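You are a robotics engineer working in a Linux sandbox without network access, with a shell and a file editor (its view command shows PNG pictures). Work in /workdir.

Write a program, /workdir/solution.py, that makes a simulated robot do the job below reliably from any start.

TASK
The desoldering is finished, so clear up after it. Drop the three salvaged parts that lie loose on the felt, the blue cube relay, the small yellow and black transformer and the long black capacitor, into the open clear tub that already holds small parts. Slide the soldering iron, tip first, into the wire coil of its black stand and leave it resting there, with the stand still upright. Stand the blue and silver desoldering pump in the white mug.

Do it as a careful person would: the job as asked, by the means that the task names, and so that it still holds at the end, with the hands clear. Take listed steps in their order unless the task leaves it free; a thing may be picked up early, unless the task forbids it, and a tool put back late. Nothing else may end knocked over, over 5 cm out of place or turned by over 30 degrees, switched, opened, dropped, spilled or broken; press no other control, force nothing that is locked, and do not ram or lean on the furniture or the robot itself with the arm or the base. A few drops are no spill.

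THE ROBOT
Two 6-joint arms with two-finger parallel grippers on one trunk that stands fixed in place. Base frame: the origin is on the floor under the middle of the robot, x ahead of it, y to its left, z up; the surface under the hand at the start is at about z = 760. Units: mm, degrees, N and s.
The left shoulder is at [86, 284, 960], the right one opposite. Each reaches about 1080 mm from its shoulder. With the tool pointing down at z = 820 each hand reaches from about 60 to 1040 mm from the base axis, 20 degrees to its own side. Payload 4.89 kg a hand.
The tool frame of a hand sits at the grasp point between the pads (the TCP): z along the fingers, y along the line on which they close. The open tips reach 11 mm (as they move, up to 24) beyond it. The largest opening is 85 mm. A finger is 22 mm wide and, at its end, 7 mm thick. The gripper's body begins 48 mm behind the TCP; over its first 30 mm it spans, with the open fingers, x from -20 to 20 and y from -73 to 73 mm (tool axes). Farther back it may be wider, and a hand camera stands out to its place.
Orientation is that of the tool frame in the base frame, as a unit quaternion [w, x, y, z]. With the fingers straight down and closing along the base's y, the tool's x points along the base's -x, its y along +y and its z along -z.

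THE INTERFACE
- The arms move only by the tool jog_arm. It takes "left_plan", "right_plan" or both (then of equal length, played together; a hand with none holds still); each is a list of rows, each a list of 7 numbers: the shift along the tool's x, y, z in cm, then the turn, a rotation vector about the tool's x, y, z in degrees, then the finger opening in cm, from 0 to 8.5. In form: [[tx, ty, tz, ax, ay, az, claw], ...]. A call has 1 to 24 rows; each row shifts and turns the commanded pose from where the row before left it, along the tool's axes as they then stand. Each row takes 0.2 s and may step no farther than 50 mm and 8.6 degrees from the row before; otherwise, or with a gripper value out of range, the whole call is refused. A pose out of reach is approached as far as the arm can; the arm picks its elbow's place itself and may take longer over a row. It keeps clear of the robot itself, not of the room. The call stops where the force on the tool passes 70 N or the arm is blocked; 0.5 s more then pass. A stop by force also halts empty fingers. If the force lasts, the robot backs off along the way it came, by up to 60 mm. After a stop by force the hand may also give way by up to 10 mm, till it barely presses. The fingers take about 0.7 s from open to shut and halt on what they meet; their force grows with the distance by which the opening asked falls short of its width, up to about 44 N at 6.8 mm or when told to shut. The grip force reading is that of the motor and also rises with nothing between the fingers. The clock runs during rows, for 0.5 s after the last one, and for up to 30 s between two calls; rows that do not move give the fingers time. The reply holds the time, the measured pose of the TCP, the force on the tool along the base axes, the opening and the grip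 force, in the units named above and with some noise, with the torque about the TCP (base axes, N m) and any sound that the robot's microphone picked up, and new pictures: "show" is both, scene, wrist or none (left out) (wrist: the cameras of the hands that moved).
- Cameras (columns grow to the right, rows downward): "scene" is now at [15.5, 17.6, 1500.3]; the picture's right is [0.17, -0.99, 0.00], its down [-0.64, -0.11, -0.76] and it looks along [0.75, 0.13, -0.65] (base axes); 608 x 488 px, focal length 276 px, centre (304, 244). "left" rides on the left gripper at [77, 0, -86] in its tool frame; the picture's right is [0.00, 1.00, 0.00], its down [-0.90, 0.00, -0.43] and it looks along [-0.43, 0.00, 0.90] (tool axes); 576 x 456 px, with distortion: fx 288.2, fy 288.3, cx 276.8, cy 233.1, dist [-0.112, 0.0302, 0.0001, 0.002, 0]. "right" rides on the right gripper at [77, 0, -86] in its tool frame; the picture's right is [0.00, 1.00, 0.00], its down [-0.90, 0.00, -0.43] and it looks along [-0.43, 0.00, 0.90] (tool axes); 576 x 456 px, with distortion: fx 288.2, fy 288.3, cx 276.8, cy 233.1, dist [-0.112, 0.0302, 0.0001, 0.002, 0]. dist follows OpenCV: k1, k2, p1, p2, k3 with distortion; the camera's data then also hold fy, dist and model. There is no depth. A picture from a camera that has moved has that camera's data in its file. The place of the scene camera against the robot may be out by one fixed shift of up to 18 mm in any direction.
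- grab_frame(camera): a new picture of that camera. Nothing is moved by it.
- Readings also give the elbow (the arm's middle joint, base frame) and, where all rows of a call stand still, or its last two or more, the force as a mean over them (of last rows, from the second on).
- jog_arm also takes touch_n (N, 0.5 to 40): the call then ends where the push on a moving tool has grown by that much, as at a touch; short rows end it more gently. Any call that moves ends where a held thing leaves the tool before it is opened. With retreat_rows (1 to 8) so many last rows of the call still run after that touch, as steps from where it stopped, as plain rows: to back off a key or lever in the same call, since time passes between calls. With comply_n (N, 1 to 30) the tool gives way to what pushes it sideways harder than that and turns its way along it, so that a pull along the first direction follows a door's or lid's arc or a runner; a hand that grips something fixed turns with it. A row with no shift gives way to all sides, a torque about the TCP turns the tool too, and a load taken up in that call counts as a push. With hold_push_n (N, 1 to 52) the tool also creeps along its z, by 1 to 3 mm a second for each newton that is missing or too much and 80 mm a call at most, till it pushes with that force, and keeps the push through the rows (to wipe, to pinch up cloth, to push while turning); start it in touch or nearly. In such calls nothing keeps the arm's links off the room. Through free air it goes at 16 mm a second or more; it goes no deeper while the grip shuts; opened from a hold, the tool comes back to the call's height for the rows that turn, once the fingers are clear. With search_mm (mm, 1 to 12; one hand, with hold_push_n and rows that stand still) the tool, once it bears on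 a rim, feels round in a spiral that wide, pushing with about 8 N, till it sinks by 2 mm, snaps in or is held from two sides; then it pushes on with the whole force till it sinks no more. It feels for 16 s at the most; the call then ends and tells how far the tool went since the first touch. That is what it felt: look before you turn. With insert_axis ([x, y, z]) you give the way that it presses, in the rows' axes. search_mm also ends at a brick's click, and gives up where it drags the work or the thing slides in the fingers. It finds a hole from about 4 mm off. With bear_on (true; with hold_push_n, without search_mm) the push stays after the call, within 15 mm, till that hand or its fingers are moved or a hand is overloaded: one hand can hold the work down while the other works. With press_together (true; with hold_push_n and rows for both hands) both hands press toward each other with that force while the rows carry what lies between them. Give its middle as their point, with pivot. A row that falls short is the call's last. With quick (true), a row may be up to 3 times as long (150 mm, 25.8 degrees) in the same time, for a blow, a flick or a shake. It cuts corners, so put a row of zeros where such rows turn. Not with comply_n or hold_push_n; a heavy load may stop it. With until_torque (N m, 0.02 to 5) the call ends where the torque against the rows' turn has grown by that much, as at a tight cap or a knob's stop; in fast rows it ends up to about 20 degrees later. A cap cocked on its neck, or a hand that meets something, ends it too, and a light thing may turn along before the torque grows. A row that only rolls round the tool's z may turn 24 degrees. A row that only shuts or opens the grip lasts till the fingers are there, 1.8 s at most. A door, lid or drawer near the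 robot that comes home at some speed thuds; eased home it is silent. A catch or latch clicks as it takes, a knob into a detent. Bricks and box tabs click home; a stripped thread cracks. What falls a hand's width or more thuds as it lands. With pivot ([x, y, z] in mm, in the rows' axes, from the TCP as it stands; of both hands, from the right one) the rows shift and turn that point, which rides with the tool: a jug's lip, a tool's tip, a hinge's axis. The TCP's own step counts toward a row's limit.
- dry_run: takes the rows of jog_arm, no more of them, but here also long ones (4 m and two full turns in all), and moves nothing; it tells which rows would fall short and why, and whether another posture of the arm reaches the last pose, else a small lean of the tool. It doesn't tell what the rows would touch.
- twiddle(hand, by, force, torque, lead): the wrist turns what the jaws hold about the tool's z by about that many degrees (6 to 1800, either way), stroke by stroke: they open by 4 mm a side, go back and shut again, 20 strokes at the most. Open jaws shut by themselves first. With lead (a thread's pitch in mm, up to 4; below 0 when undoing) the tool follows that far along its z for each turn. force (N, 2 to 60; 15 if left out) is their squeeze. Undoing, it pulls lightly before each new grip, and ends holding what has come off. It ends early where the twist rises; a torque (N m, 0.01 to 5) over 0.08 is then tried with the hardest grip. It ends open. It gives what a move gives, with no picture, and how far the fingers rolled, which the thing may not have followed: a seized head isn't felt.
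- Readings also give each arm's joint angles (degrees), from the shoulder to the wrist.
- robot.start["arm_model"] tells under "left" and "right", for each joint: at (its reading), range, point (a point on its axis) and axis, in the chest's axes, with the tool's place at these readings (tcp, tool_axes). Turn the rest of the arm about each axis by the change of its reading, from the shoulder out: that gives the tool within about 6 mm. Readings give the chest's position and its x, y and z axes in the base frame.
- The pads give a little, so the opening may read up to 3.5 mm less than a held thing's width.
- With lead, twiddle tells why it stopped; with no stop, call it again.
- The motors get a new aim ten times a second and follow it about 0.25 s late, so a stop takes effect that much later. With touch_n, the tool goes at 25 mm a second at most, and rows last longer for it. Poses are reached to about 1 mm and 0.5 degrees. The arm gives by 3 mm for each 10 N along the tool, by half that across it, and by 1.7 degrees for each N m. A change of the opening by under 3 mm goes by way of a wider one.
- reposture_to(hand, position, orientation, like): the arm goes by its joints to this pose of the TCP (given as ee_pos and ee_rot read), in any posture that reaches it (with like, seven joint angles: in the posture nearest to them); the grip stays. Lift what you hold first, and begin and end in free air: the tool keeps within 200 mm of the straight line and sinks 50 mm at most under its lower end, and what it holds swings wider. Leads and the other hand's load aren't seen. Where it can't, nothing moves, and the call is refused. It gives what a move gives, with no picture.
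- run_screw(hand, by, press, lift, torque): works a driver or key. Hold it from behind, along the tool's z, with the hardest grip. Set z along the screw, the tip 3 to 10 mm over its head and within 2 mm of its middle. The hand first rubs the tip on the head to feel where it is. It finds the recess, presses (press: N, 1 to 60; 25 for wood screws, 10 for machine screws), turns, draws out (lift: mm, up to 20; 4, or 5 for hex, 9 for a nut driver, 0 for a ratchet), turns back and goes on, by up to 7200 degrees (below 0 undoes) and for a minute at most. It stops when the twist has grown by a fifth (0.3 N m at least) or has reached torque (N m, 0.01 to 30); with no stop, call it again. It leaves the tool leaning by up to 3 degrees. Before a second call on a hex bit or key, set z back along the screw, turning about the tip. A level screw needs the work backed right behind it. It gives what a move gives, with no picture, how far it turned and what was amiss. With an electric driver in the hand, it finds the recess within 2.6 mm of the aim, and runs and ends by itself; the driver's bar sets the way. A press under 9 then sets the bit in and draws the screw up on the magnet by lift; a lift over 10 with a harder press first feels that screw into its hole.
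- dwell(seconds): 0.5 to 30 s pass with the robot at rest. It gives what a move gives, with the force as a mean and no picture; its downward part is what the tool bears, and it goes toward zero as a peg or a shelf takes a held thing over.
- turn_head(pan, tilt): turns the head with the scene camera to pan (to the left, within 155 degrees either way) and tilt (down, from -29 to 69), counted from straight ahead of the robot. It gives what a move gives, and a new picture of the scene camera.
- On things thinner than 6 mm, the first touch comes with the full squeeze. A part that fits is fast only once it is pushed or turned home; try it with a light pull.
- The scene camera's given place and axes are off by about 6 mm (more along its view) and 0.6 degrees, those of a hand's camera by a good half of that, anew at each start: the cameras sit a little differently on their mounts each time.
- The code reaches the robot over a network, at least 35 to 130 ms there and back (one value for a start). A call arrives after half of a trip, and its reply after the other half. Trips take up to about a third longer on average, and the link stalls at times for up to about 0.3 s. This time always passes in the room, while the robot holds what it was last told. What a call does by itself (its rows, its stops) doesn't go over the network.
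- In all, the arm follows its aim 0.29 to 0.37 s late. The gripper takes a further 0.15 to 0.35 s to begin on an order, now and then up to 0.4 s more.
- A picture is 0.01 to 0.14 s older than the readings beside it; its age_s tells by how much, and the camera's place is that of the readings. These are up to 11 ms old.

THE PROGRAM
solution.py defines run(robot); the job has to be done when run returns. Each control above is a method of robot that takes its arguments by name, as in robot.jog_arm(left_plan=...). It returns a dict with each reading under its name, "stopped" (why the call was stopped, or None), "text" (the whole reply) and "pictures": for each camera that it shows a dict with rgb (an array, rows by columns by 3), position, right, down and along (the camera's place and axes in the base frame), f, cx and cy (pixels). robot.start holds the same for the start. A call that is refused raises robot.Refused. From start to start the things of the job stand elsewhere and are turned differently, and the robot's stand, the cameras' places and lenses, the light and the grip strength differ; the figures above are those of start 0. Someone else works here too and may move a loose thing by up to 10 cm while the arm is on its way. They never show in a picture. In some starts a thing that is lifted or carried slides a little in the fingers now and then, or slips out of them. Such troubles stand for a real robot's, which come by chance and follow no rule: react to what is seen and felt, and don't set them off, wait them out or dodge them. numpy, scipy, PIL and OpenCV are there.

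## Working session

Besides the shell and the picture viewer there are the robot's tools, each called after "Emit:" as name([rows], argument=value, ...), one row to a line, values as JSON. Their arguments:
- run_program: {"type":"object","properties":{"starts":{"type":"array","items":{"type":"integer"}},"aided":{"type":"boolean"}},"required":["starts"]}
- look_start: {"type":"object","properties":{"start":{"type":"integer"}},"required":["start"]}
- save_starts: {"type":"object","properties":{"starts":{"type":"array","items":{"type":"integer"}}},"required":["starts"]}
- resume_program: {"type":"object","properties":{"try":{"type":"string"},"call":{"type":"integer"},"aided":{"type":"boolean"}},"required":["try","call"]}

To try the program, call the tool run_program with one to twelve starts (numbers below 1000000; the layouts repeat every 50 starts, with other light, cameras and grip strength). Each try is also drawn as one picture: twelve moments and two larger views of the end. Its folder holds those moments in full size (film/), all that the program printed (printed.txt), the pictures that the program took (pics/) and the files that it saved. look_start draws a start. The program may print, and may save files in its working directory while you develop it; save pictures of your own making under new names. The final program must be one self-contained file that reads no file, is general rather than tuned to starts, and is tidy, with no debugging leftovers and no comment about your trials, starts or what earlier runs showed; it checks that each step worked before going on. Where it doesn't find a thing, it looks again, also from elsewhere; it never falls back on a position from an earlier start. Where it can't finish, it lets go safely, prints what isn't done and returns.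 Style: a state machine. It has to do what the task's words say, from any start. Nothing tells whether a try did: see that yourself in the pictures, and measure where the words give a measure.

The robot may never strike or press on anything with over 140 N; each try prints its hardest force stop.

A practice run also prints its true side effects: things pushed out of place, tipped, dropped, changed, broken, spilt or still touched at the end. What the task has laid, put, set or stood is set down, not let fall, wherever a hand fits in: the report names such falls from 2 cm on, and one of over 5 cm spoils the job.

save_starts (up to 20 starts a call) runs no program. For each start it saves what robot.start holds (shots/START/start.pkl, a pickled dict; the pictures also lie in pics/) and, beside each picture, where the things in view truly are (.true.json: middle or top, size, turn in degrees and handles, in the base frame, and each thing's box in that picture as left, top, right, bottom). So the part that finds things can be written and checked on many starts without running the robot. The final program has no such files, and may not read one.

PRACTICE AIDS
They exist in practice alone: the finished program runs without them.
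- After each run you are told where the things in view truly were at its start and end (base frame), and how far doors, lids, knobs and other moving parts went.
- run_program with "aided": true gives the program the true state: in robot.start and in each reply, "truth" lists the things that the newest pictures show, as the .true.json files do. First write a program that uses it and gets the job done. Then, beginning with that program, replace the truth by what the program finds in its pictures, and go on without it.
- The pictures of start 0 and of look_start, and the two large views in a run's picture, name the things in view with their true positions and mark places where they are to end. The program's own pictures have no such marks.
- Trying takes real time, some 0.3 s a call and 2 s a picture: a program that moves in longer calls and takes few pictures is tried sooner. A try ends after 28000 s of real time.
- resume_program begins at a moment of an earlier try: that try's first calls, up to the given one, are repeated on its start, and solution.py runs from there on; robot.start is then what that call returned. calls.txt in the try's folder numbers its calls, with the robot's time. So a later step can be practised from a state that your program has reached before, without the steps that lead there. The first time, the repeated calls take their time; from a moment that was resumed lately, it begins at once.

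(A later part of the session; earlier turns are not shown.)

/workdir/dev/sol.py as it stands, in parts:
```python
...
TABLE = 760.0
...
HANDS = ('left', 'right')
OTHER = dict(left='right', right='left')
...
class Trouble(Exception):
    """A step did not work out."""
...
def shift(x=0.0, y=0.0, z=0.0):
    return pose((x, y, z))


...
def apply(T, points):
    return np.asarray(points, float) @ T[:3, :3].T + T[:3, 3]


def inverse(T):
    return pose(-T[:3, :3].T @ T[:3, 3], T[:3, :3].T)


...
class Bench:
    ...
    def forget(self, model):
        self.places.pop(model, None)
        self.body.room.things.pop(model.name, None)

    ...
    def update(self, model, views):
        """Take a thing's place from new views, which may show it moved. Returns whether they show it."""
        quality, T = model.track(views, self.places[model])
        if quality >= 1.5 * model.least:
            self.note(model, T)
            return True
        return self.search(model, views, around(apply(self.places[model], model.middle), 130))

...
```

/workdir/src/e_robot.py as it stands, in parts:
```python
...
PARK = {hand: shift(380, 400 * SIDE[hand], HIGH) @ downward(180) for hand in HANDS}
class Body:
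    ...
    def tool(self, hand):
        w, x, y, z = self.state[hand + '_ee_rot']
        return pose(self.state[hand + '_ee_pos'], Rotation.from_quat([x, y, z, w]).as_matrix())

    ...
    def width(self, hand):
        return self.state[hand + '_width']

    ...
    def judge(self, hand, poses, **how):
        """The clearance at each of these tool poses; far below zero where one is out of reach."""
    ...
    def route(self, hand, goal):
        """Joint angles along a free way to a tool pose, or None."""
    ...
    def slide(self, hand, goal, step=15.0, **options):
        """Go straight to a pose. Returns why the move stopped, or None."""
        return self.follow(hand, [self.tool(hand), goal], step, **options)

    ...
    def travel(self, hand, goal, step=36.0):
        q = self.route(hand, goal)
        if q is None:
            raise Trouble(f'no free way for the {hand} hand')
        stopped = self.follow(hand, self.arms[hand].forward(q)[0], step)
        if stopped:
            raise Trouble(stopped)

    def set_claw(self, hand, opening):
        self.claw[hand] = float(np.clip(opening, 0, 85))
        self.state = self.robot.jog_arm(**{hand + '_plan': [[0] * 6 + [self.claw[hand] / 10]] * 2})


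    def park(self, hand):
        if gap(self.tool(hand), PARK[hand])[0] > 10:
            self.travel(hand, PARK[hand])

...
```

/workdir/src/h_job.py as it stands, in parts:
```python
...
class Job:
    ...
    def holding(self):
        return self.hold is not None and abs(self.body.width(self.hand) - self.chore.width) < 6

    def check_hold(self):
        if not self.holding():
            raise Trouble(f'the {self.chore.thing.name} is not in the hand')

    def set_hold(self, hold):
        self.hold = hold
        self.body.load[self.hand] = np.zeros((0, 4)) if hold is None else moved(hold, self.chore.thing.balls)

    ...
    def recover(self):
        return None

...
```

```bash
cd /workdir && cat src/h_job.py dev/trace.py dev/build.py dev/lg.py dev/plan.py
```

```text
# ---------------------------------------------------------------- the state machine

class Job:
    """Each state is a method that does one step, checks it and returns the next state."""
    HOVER, TRIES = 85.0, 6

    def __init__(self, robot):
        self.robot, self.body = robot, Body(robot)
        self.bench = Bench(self.body)
        self.chores = [PartChore(RELAY, 16.0, (0, 90, 180, 270), (0, -8, 8, -16, 16)),
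                       PartChore(TRANSFORMER, 15.0, (0, 90, 180, 270), (0, -8, 8)),
                       PartChore(CAPACITOR, 12.5, (0, 180), (0, -8, 8)), IronChore(), PumpChore()]
        self.done, self.setbacks = set(), {chore: 0 for chore in self.chores}
        self.chore = self.hand = self.hold = self.grip = self.seat = self.way_out = None

    def run(self):
        state = self.begin
        while state:
            try:
                state = state()
            except (Trouble, self.robot.Refused) as trouble:
                print(f'{state.__name__}: {trouble}')
                state = self.recover

    # -- planning

    def best_seat(self, hand, hold):
        """The best (cost, tool pose, way out) at the target for a thing held like this, or None."""
        chore = self.chore
        seats = chore.seats(self.bench.places[chore.target], hold)
        poses = [[shift(*chore.stops[0] * out) @ T, T] for _, T, out in seats]
        for cost, k in self.body.rank(hand, [seat[0] for seat in seats], poses, 1.0, opening=chore.width + chore.loosen,
                                      load=np.zeros((0, 4)), ignore=[chore.thing.name], parked=True):
            return cost, *seats[k][1:]
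        return None

    def best_grip(self):
        """The best (hand, tool pose) for taking the thing, with its target in mind."""
        chore = self.chore
        place = self.bench.places[chore.thing]
        costs, grips = zip(*chore.grips(place))
        costs = costs + 80 * self.bench.clutter(grips, chore.width, chore.opening)
        poses = [[G @ shift(z=-self.HOVER), G, shift(z=chore.lift) @ G] for G in grips]
        options = []
        for hand in HANDS:
            for cost, k in self.body.rank(hand, costs, poses, 1.0, 20 if isinstance(chore, RodChore) else 1,
                                          opening=chore.opening, pads=False, ignore=[chore.thing.name], parked=True):
                seat = self.best_seat(hand, inverse(grips[k]) @ place)
                if seat:
                    options.append((cost + seat[0], hand, k))
        if not options:
            raise Trouble(f'no room to take the {chore.thing.name}')
        _, hand, k = min(options)
        return hand, grips[k]

    def holding(self):
        return self.hold is not None and abs(self.body.width(self.hand) - self.chore.width) < 6

    def check_hold(self):
        if not self.holding():
            raise Trouble(f'the {self.chore.thing.name} is not in the hand')

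    def set_hold(self, hold):
        self.hold = hold
        self.body.load[self.hand] = np.zeros((0, 4)) if hold is None else moved(hold, self.chore.thing.balls)

    # -- states

    def begin(self):
        for hand in HANDS:
            T = self.body.tool(hand)
            self.body.slide(hand, shift(z=max(HIGH - T[2, 3], 1)) @ T, 36)
        self.bench.survey((STAND, TUB, MUG, IRON, PUMP) + PARTS, first=True)
        return self.choose

    def choose(self):
        left = [c for c in self.chores if c not in self.done and self.setbacks[c] < self.TRIES]
        if not left:
            return self.finish
        self.chore = left[0]
        for model in (self.chore.thing, self.chore.target):
            if model not in self.bench.places:
                raise Trouble(f'the {model.name} was not found')
        return self.approach

    def approach(self):
        """Hover over the thing, and follow it until the view from there agrees with the plan."""
        body, chore = self.body, self.chore
        for looks in range(6):
            hand, self.grip = self.best_grip()
            hover = self.grip @ shift(z=-self.HOVER)
            distance, angle = gap(body.tool(hand), hover)
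            if looks and hand == self.hand and distance < 25 and angle < 25:
                body.slide(hand, hover)
                return self.grasp
            self.hand = hand
            body.park(OTHER[hand])
            body.set_claw(hand, chore.opening)
            body.travel(hand, hover)
            self.bench.views.append(body.look(hand))
            if not self.bench.update(chore.thing, self.bench.views[-1:]):
                raise Trouble(f'the {chore.thing.name} is no longer there')
        raise Trouble(f'the {chore.thing.name} does not stay in one place')

    def grasp(self):
        body, chore, hand = self.body, self.chore, self.hand
        place = self.bench.places[chore.thing]
        hold = inverse(self.grip) @ place
        for height, options in ((32, {}), (0, dict(step=5, touch_n=4))):
            if body.slide(hand, place @ inverse(hold) @ shift(z=-height), **options):
                raise Trouble(f'the fingers met something on the way to the {chore.thing.name}')
            quality, seen = chore.thing.track([body.look(hand)], place)
            if quality < chore.thing.least or gap(seen, place)[0] > 6:
                raise Trouble(f'the {chore.thing.name} has moved')
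            place = seen
        body.settle(hand, place @ inverse(hold))
        body.set_claw(hand, 0)
        self.set_hold(inverse(body.tool(hand)) @ place)
        self.check_hold()
        self.bench.forget(chore.thing)
        if body.slide(hand, shift(z=chore.lift) @ body.tool(hand)):
            raise Trouble(f'the {chore.thing.name} did not come up')
        self.check_hold()
        return self.carry

    def carry(self):
        """Bring the thing before its target."""
        self.body.park(OTHER[self.hand])
        seat = self.best_seat(self.hand, self.hold)
        if not seat:
            raise Trouble(f'no room at the {self.chore.target.name}')
        _, self.seat, self.way_out = seat
        self.body.travel(self.hand, shift(*self.chore.stops[0] * self.way_out) @ self.seat, 24)
        self.check_hold()
        return self.align

    def measure_hold(self, views):
        """Take from the pictures how a long tool lies in the fingers now."""
        tool, thing = self.body.tool(self.hand), self.chore.thing
        T = thing.fit_free(views, tool @ self.hold, apply(inverse(self.hold), (0, 0, 20))[0], (0.1, 4, 1, 0.3, 6))
        self.set_hold(inverse(tool) @ T)
        return thing.quality(views, T, alone=False)

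    def line_up(self, stop):
        """Look at the target and the thing, and correct until they are in line. False if that takes a new plan."""
        body, chore, hand = self.body, self.chore, self.hand
        for _ in range(4):
            views = [body.look(watcher) for watcher in self.watchers]
            self.check_hold()
            if isinstance(chore, RodChore):
                self.measure_hold(views)
            if not self.bench.update(chore.target, views):
                self.bench.forget(chore.target)
                raise Trouble(f'the {chore.target.name} is no longer there')
            _, self.seat, self.way_out = min(chore.seats(self.bench.places[chore.target], self.hold),
                                             key=lambda seat: sum(gap(seat[1], self.seat)))
            goal = shift(*stop * self.way_out) @ self.seat
            distance, angle = gap(body.tool(hand), goal)
            if distance > 25 or angle > 15:
                return False
            body.settle(hand, goal)
            if distance < 5 and angle < 3 or chore.target is TUB:
                return True
        return False

    def align(self):
        """Have the free hand watch a long tool from the side, and line the thing up before its target."""
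        body, chore, hand = self.body, self.chore, self.hand
        self.watchers = [hand]
        if isinstance(chore, RodChore):
            across = unit(np.cross(self.seat[:3, 2] if chore.target is MUG else self.way_out, UP))
            if body.gaze(OTHER[hand], apply(body.tool(hand) @ self.hold, (0, 0, 0)),
                         [across - 0.7 * UP, -across - 0.7 * UP], 170):
                self.watchers.append(OTHER[hand])
        if not self.line_up(chore.stops[0]):
            raise Trouble(f'the {chore.thing.name} is not in line with the {chore.target.name}')
        return self.lower

    def lower(self):
        """Go in by feel, looking again on the way where the fit is close."""
        body, chore, hand = self.body, self.chore, self.hand
        out = shift(*chore.stops[0] * self.way_out) @ self.seat
        met = None
        for stop in chore.stops[1:]:
            met = met or body.slide(hand, shift(*stop * self.way_out) @ self.seat, 5, touch_n=3) or not self.line_up(stop)
        met = met or body.slide(hand, shift(*14 * self.way_out) @ self.seat, 5, touch_n=3)
        if not met:
            body.slide(hand, shift(*(0 if chore.target is TUB else -6) * self.way_out) @ self.seat, 1.5, touch_n=2.2)
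        self.check_hold()
        short = dot(body.tool(hand)[:3, 3] - self.seat[:3, 3], self.way_out)
        if short > chore.slack:
            body.slide(hand, shift(*dot(out[:3, 3] - body.tool(hand)[:3, 3], self.way_out) * self.way_out) @ body.tool(hand))
            raise Trouble(f'the {chore.thing.name} stuck {short:.0f} mm short')
        return self.release

    def release(self):
        body, chore, hand = self.body, self.chore, self.hand
        body.set_claw(hand, body.width(hand) + chore.loosen)
        self.set_hold(None)
        T = body.tool(hand)
        if body.slide(hand, shift(*chore.stops[0] * self.way_out) @ T if chore.target is TUB else T @ shift(z=-80)):
            raise Trouble(f'the hand did not come clear of the {chore.thing.name}')
        return self.verify

    def resting(self, chore, views):
        """Whether the views show the target upright and the chore's thing in it."""
        thing = chore.thing
        if not views or not self.bench.update(chore.target, views):
            return False
        place = self.bench.places[chore.target]
        if chore.target is TUB:
            return not self.bench.search(thing, views, around(place[:3, 3], 110))
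        expected = max(chore.rests(place), key=lambda T: thing.quality(views, T, alone=False))
        T = thing.fit_free(views, expected, 90, (1, 1, 1, 1, 1))
        if thing.quality(views, T, alone=False) < 0.45 or gap(T, expected)[0] > 25:
            return False
        self.body.room.put(thing.name, moved(T, thing.balls))
        return True

    def verify(self):
        if not self.resting(self.chore, [self.body.look(watcher) for watcher in self.watchers]):
            raise Trouble(f'the {self.chore.thing.name} does not rest in the {self.chore.target.name}')
        self.done.add(self.chore)
        return self.choose

    def recover(self):
        return None

    def finish(self):
        for hand in HANDS:
            self.body.park(hand)
        for chore in self.chores:
            if chore not in self.done:
                print('Not done:', chore.text)
        return None


def run(robot):
    Job(robot).run()
# ---- dev tracing
import pickle, time, sys, functools
sys.path.insert(0,'/workdir/dev')
np.set_printoptions(precision=1,suppress=True,linewidth=200)
_LOG=[]; _F=open('trace.txt','w'); _T={}; _t0=time.time(); _J={}
def _p(*a): print(f'[{time.time()-_t0:4.0f}|{_J["job"].body.state["time_s"]:5.1f}|c{_J.get("n",0)}]',*a,file=_F,flush=True)
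_NAMES={'relay':'blue relay','transformer':'small yellow transformer','capacitor':'long black capacitor','iron':'soldering iron','pump':'blue desoldering pump','stand':'soldering iron stand','tub':'clear parts tub','mug':'mug'}
def _err(m,T):
    t=_T.get(_NAMES[m.name])
    if t is None or T is None or 'centre' not in t: return ''
    c=np.array(t['centre']); y=t['yaw']
    if m is MUG: c=c-19*heading(y)
    if m is STAND: c=c-13.5*heading(y+90)
    if m is CAPACITOR: y+=90
    mid={'iron':(120.5,0,0),'pump':(104,0,0)}.get(m.name,(0,0,0)); sym=getattr(m,'symmetry',1e-6)
    return 'err',np.r_[(apply(T,mid)-c)[:3 if m.name in('iron','pump') else 2],(yaw_of(T)-y+sym/2)%sym-sym/2],'tilt',t.get('tilt')
class _R:
    def __init__(s,r): s.r=r; s.start=r.start; s.Refused=r.Refused
    def __getattr__(s,n):
        def call(**k):
            _J['n']=_J.get('n',0)+1
            o=getattr(s.r,n)(**k)
            for t in o.get('truth') or []: _T[t['name']]=t
            if n=='grab_frame':
                b=_J['job'].body; h=k['camera']
                _LOG.append(dict(tag=_J.get('state'),hand=h,pic=o['pictures'][h],tool=b.tool(h),opening=b.width(h),truth=o.get('truth'),mount=b.mounts[h],call=_J['n'],hold=_J['job'].hold,chore=_J['job'].chore and _J['job'].chore.thing.name,holder=_J['job'].hand))
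            if n=='jog_arm':
                h='left' if 'left_plan' in k else 'right'; f=np.array(o[h+'_contact_force'])
                snd=[l for l in o['text'].split('\n') if 'sound' in l.lower() or 'heard' in l.lower()]
                if o['stopped'] or np.abs(f).max()>3.5 or snd or 'touch_n' in k: _p('  jog',h,np.array(o[h+'_ee_pos']),'F',f,'w',o[h+'_width'],(o['stopped'] or '')[:110],*snd)
            return o
        return call
def _wrap(cls,name,fmt):
    f=getattr(cls,name)
    @functools.wraps(f)
    def g(s,*a,**k):
        o=f(s,*a,**k); t=fmt(s,o,*a,**k)
        if t: _p('  '+name,*t)
        return o
    setattr(cls,name,g)
for _c in (Solid,Vessel):
    _wrap(_c,'find',lambda s,o,*a,**k:(s.name,f'{o[0]:.2f}',None if o[1] is None else np.r_[o[1][:2,3],yaw_of(o[1])],*_err(s,o[1])))
_wrap(Solid,'track',lambda s,o,*a,**k:(s.name,f'{o[0]:.2f}',*_err(s,o[1])))
_wrap(Body,'set_claw',lambda s,o,h,w:(h,round(w),'->',s.width(h)) if w==0 else None)
_wrap(Body,'gaze',lambda s,o,h,p,*a,**k:(h,len(o),o and o[0].eye-p))
_wrap(Job,'best_grip',lambda s,o:(o[0],o[1][:3,3],'yaw',round(yaw_of(o[1])),'pitch',round(np.degrees(np.arcsin(o[1][2,0])))))
_wrap(Job,'measure_hold',lambda s,o,*a:(f'{o:.2f}','tip',s.hold[:3,3],'axis',np.degrees(np.arcsin(s.hold[1:3,0]))))
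_wrap(Job,'resting',lambda s,o,*a:(o,))
_wrap(Solid,'fit_free',lambda s,o,V,T,*a:(s.name,f'{s.quality(V,o,False):.2f}','moved',np.array(gap(o,T)),'elev',round(np.degrees(np.arcsin(o[2,0]))),*_err(s,o)))
def _state(name):
    f=getattr(Job,name)
    @functools.wraps(f)
    def g(s):
        _J['state']=name; _p(name.upper(),s.chore.thing.name if s.chore else '')
        try: return f(s)
        except Exception as e: _p('!!',repr(e)); raise
    setattr(Job,name,g)
for _n in 'begin approach grasp carry align lower release verify recover relocate set_down inspect finish'.split():
    if hasattr(Job,_n): _state(_n)
def run(robot):
    job=_J['job']=Job(_R(robot))
    try:
        exec(open('/workdir/dev/hook.py').read(),globals(),dict(job=job)); job.run()
    finally:
        _p('END'); pickle.dump(dict(log=_LOG,mounts=job.body.mounts,height=getattr(job.body.room,'height',None)),open('log.pkl','wb'))
import sys,glob
parts=sorted(glob.glob('/workdir/src/*.py'))
txt='\n'.join(open(p).read().rstrip('\n')+'\n' for p in parts if not (len(sys.argv)>2 and p.split('/')[-1][0] in sys.argv[2]))
txt=txt.replace('\n\n\n\n','\n\n\n')
open('/workdir/dev/sol.py','w').write(txt)
if len(sys.argv)>1 and sys.argv[1]!='-': txt+='\n\n'+open(sys.argv[1]).read()
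open('/workdir/solution.py','w').write(txt)
from sol import *
import pickle,sys,glob; from mont import mont
np.set_printoptions(precision=1,suppress=True,linewidth=200)
def load(run):
    d=pickle.load(open(glob.glob(f'/workdir/runs/{run}*/log.pkl')[0],'rb')); L=d['log']
    class Vs:
        def __getitem__(s,i):
            l=L[i]; return View(l['pic'],l['hand'],l['tool'],l['opening'],d['mounts'][l['hand']])
    return L,Vs(),d
def draw(v,items=(),zoom=2,centre=None,size=(300,240),gamma=0.8):
    im=(255*(v.rgb[...,::-1]/255.)**gamma).astype(np.uint8); im=cv2.resize(im,None,fx=zoom,fy=zoom,interpolation=cv2.INTER_CUBIC)
    for m,T in items:
        ps=[p for p,_ in m.pieces] if isinstance(m,Solid) else [ring(m.radius,m.height,48)]
        for p in ps: cv2.polylines(im,[cv2.convexHull((((v.project(apply(T,p))+.5)*zoom-.5)*16).round().astype(np.int32))],True,(0,255,0),1,cv2.LINE_AA,4)
    if centre is not None:
        u=(v.project(np.array(centre,float))+.5)*zoom; im=cv2.getRectSubPix(im,(int(size[0]*zoom),int(size[1]*zoom)),(float(u[0]),float(u[1])))
    return im
def idx(L): return [(i,l['call'],l['tag'],l['chore'],l['hand']) for i,l in enumerate(L)]
from sol import *
import pickle,sys,time; from tab import truth
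np.set_printoptions(precision=0,suppress=True,linewidth=200)
N={'relay':'blue relay','transformer':'small yellow transformer','capacitor':'long black capacitor','iron':'soldering iron','pump':'blue desoldering pump','stand':'soldering iron stand','tub':'clear parts tub','mug':'mug'}
def true_pose(m,t):
    t=t[N[m.name]]; c=np.array(t['centre'],float); y=t['yaw']
    if m is MUG: c=c-19*heading(y)
    if m is STAND: c=c-13.5*heading(y+90)
    if m is CAPACITOR: y+=90
    c[2]=TABLE+getattr(m,'rest',0)
    return shift(*c)@turn(z=y)@shift(-{'iron':120.5,'pump':104}.get(m.name,0))
class Fake:
    class Refused(Exception): pass
    def __init__(s,n): s.start=pickle.load(open(f'/workdir/shots/{n}/start.pkl','rb'))
def put(b,h,T):
    q=b.arms[h].joints(T); x,y,z,w=Rotation.from_matrix(T[:3,:3]).as_quat()
    b.state=dict(b.state,**{h+'_ee_pos':T[:3,3],h+'_ee_rot':[w,x,y,z],h+'_joint angles':np.insert(q,2,0),h+'_width':b.claw[h],'stopped':None})
def make(n,edit=None):
    J=Job(Fake(n)); b=J.body; t=truth(n); R=b.room
    if edit: edit(t)
    R.cells=floor_grid(R.X0,R.X1,R.Y0,R.Y1,TABLE,8); R.height=np.zeros(R.cells.shape[:2])
    st=t[N['stand']]; t0=truth(0); s0=t0[N['stand']]
    B=shift(*st['centre'][:2])@turn(z=st['yaw']-s0['yaw'])@shift(*-np.array(s0['centre'][:2]))
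    P=apply(inverse(B),R.cells)
    for x0,x1,y0,y1,h in ((490,830,447,900,392),(830,900,520,900,392),(830,940,275,385,110),(840,940,505,595,80),(990,1110,-230,-70,90),(770,850,-900,-480,150),(735,795,-180,-120,50),(825,880,-290,-235,50),(752,808,-428,-372,45),(580,750,-800,-690,90)):
        R.height[(P[...,0]>x0)&(P[...,0]<x1)&(P[...,1]>y0)&(P[...,1]<y1)]=h
    R.measure(); m0=R.measure; R.measure=lambda:None
    for m in (STAND,TUB,MUG,IRON,PUMP)+PARTS:
        if N[m.name] in t: J.bench.note(m,true_pose(m,t))
    m0()
    J.bench.clutter=lambda g,*a:np.zeros(len(g))
    def follow(h,poses,step,**k): put(b,h,poses[-1]); b.rows=getattr(b,'rows',0)+len(poses)
    b.follow=follow; b.look=lambda h:None
    def claw(h,w): b.claw[h]=w; put(b,h,b.tool(h))
    b.set_claw=claw
    for h in HANDS: put(b,h,shift(380,400*SIDE[h],HIGH)@downward(180))
    return J
def test(n,edit=None,only=None):
    J=make(n,edit); b=J.body; out=[]
    for c in J.chores:
        if only and c.thing.name not in only: continue
        J.chore=c; txt=c.thing.name[:4]
        try:
            if c.thing not in J.bench.places or c.target not in J.bench.places: out.append(txt+' -'); continue
            h,G=J.best_grip(); J.hand=h; txt+=f' {h[0]} p{np.degrees(np.arcsin(G[2,0])):.0f}'+(f'r{np.degrees(np.arcsin(G[2,1])):.0f}' if abs(G[2,1])>.01 else '')
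            b.park(OTHER[h]); b.set_claw(h,c.opening); b.travel(h,G@shift(z=-J.HOVER)); put(b,h,G); b.set_claw(h,c.width)
            J.set_hold(inverse(G)@J.bench.places[c.thing]); J.bench.forget(c.thing); put(b,h,shift(z=c.lift)@G)
            txt+=f' c{J.best_seat(h,J.hold)[0]:.0f}'
            J.carry()
            if isinstance(c,RodChore):
                J.line_up=lambda s:True; J.align(); txt+=f' w{len(J.watchers)}'
                b.room.put(c.thing.name,moved(J.seat@J.hold,c.thing.balls))
            put(b,h,J.seat); b.set_claw(h,c.width+c.loosen); J.set_hold(None)
            put(b,h,shift(z=75)@J.seat if c.target is TUB else J.seat@shift(z=-80))
        except Trouble as e:
            txt+=' !!'+str(e); J.hand and J.set_hold(None)
            for h in HANDS: put(b,h,shift(380,400*SIDE[h],HIGH)@downward(180))
        out.append(txt)
    try:
        for h in HANDS: b.park(h)
    except Trouble as e: out.append('!!park')
    return ' | '.join(out)
if __name__=='__main__':
    from multiprocessing import Pool
    S=[int(a) for a in sys.argv[1:]] or range(30)
    with Pool(2) as p:
        for n,r in zip(S,p.imap(test,S)): print(n,r)
```

```bash
cd /workdir && python - <<'EOF'
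import re
p='src/h_job.py'; s=open(p).read()

s=s.replace('''        self.done, self.setbacks = set(), {chore: 0 for chore in self.chores}
        self.chore = self.hand = self.hold = self.grip = self.seat = self.way_out = None
''','''        self.done, self.setbacks, self.inspected = set(), {chore: 0 for chore in self.chores}, False
        self.chore, self.hand, self.watchers = self.chores[0], 'left', []
        self.grip = self.origin = self.hold = self.seat = self.way_out = None
''')
s=s.replace('''        return self.hold is not None and abs(self.body.width(self.hand) - self.chore.width) < 6
''','''        return self.hold is not None and self.body.width(self.hand) > self.chore.width / 2
''')
s=s.replace('''    # -- states
''','''    def let_go(self):
        """Open the fingers just clear of the thing, and note where it left them."""
        body, hand = self.body, self.hand
        if self.hold is not None:
            self.bench.last[self.chore.thing] = apply(body.tool(hand) @ self.hold, self.chore.thing.middle)
        body.set_claw(hand, max(body.width(hand), self.chore.width) + self.chore.loosen)
        self.set_hold(None)

    # -- states
''')
s=s.replace('''        if not left:
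            return self.finish
        self.chore = left[0]
        for model in (self.chore.thing, self.chore.target):
            if model not in self.bench.places:
                raise Trouble(f'the {model.name} was not found')
        return self.approach
''','''        if not left:
            return self.finish if self.inspected else self.inspect
        self.chore = left[0]
        known = self.chore.thing in self.bench.places and self.chore.target in self.bench.places
        return self.approach if known else self.relocate
''')
s=s.replace('''            if not self.bench.update(chore.thing, self.bench.views[-1:]):
                raise Trouble(f'the {chore.thing.name} is no longer there')
''','''            if not self.bench.update(chore.thing, self.bench.views[-1:]):
                raise Trouble(f'the {chore.thing.name} is no longer there')
''')
s=s.replace('''        self.set_hold(inverse(body.tool(hand)) @ place)
        self.check_hold()
        self.bench.forget(chore.thing)
''','''        if abs(body.width(hand) - chore.width) > 6:
            raise Trouble(f'the fingers did not close on the {chore.thing.name}')
        self.origin = place
        self.set_hold(inverse(body.tool(hand)) @ place)
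        self.bench.forget(chore.thing)
''')
s=s.replace('''        body.set_claw(hand, body.width(hand) + chore.loosen)
        self.set_hold(None)
        T = body.tool(hand)
''','''        self.let_go()
        T = body.tool(hand)
''')
s=s.replace('''    def recover(self):
        return None

    def finish(self):
        for hand in HANDS:
            self.body.park(hand)
''','''    def recover(self):
        """Count the setback. Go on with what is in the hand, or free the hand and look for the thing anew."""
        body, chore, hand = self.body, self.chore, self.hand
        self.setbacks[chore] += 1
        if self.setbacks[chore] > 2 * self.TRIES:
            return self.finish
        if self.holding():
            spent = self.setbacks[chore] >= self.TRIES
            return self.set_down if spent or self.setbacks[chore] % 3 == 0 else self.relocate
        self.let_go()
        if body.judge(hand, [body.tool(hand)])[0] < 40:
            body.slide(hand, body.tool(hand) @ shift(z=-60))
        self.bench.doubt(chore.thing)
        return self.choose

    def relocate(self):
        """Look again for whichever of the thing and its target is in doubt."""
        chore, bench = self.chore, self.bench
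        hands = [OTHER[self.hand], self.hand] if self.holding() else HANDS
        if not bench.locate(chore.target, hands, everywhere=not self.holding()):
            raise Trouble(f'the {chore.target.name} was not found')
        if self.holding():
            return self.carry
        point = bench.last.get(chore.thing)
        if point is not None and np.linalg.norm((point - bench.places[chore.target][:3, 3])[:2]) < chore.spread:
            if self.inspect_chore(chore):
                self.done.add(chore)
                return self.choose
        if not bench.locate(chore.thing, hands, everywhere=True):
            raise Trouble(f'the {chore.thing.name} was not found')
        return self.approach

    def set_down(self):
        """Lay the thing back where it was taken, or below the hand if there is no way there."""
        body, hand = self.body, self.hand
        above = shift(z=50) @ self.origin @ inverse(self.hold)
        if body.route(hand, above) is not None:
            body.travel(hand, above, 24)
        T = body.tool(hand)
        body.slide(hand, shift(z=TABLE - 3 - body.lowest(hand)) @ T, 4, touch_n=3)
        self.let_go()
        body.slide(hand, body.tool(hand) @ shift(z=-60))
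        return self.choose

    def inspect(self):
        """A last look at the long tools, which later work may have disturbed."""
        self.inspected = True
        for chore in self.chores:
            if chore in self.done and isinstance(chore, RodChore):
                self.chore = chore
                if not self.inspect_chore(chore):
                    self.done.remove(chore)
        return self.choose

    def finish(self):
        if self.holding():
            self.body.slide(self.hand, shift(z=TABLE - 3 - self.body.lowest(self.hand)) @ self.body.tool(self.hand), 4, touch_n=3)
            self.let_go()
        for hand in HANDS:
            if self.body.route(hand, PARK[hand]) is not None:
                self.body.park(hand)
''')
open(p,'w').write(s)
EOF
```

```text
(no output)
```

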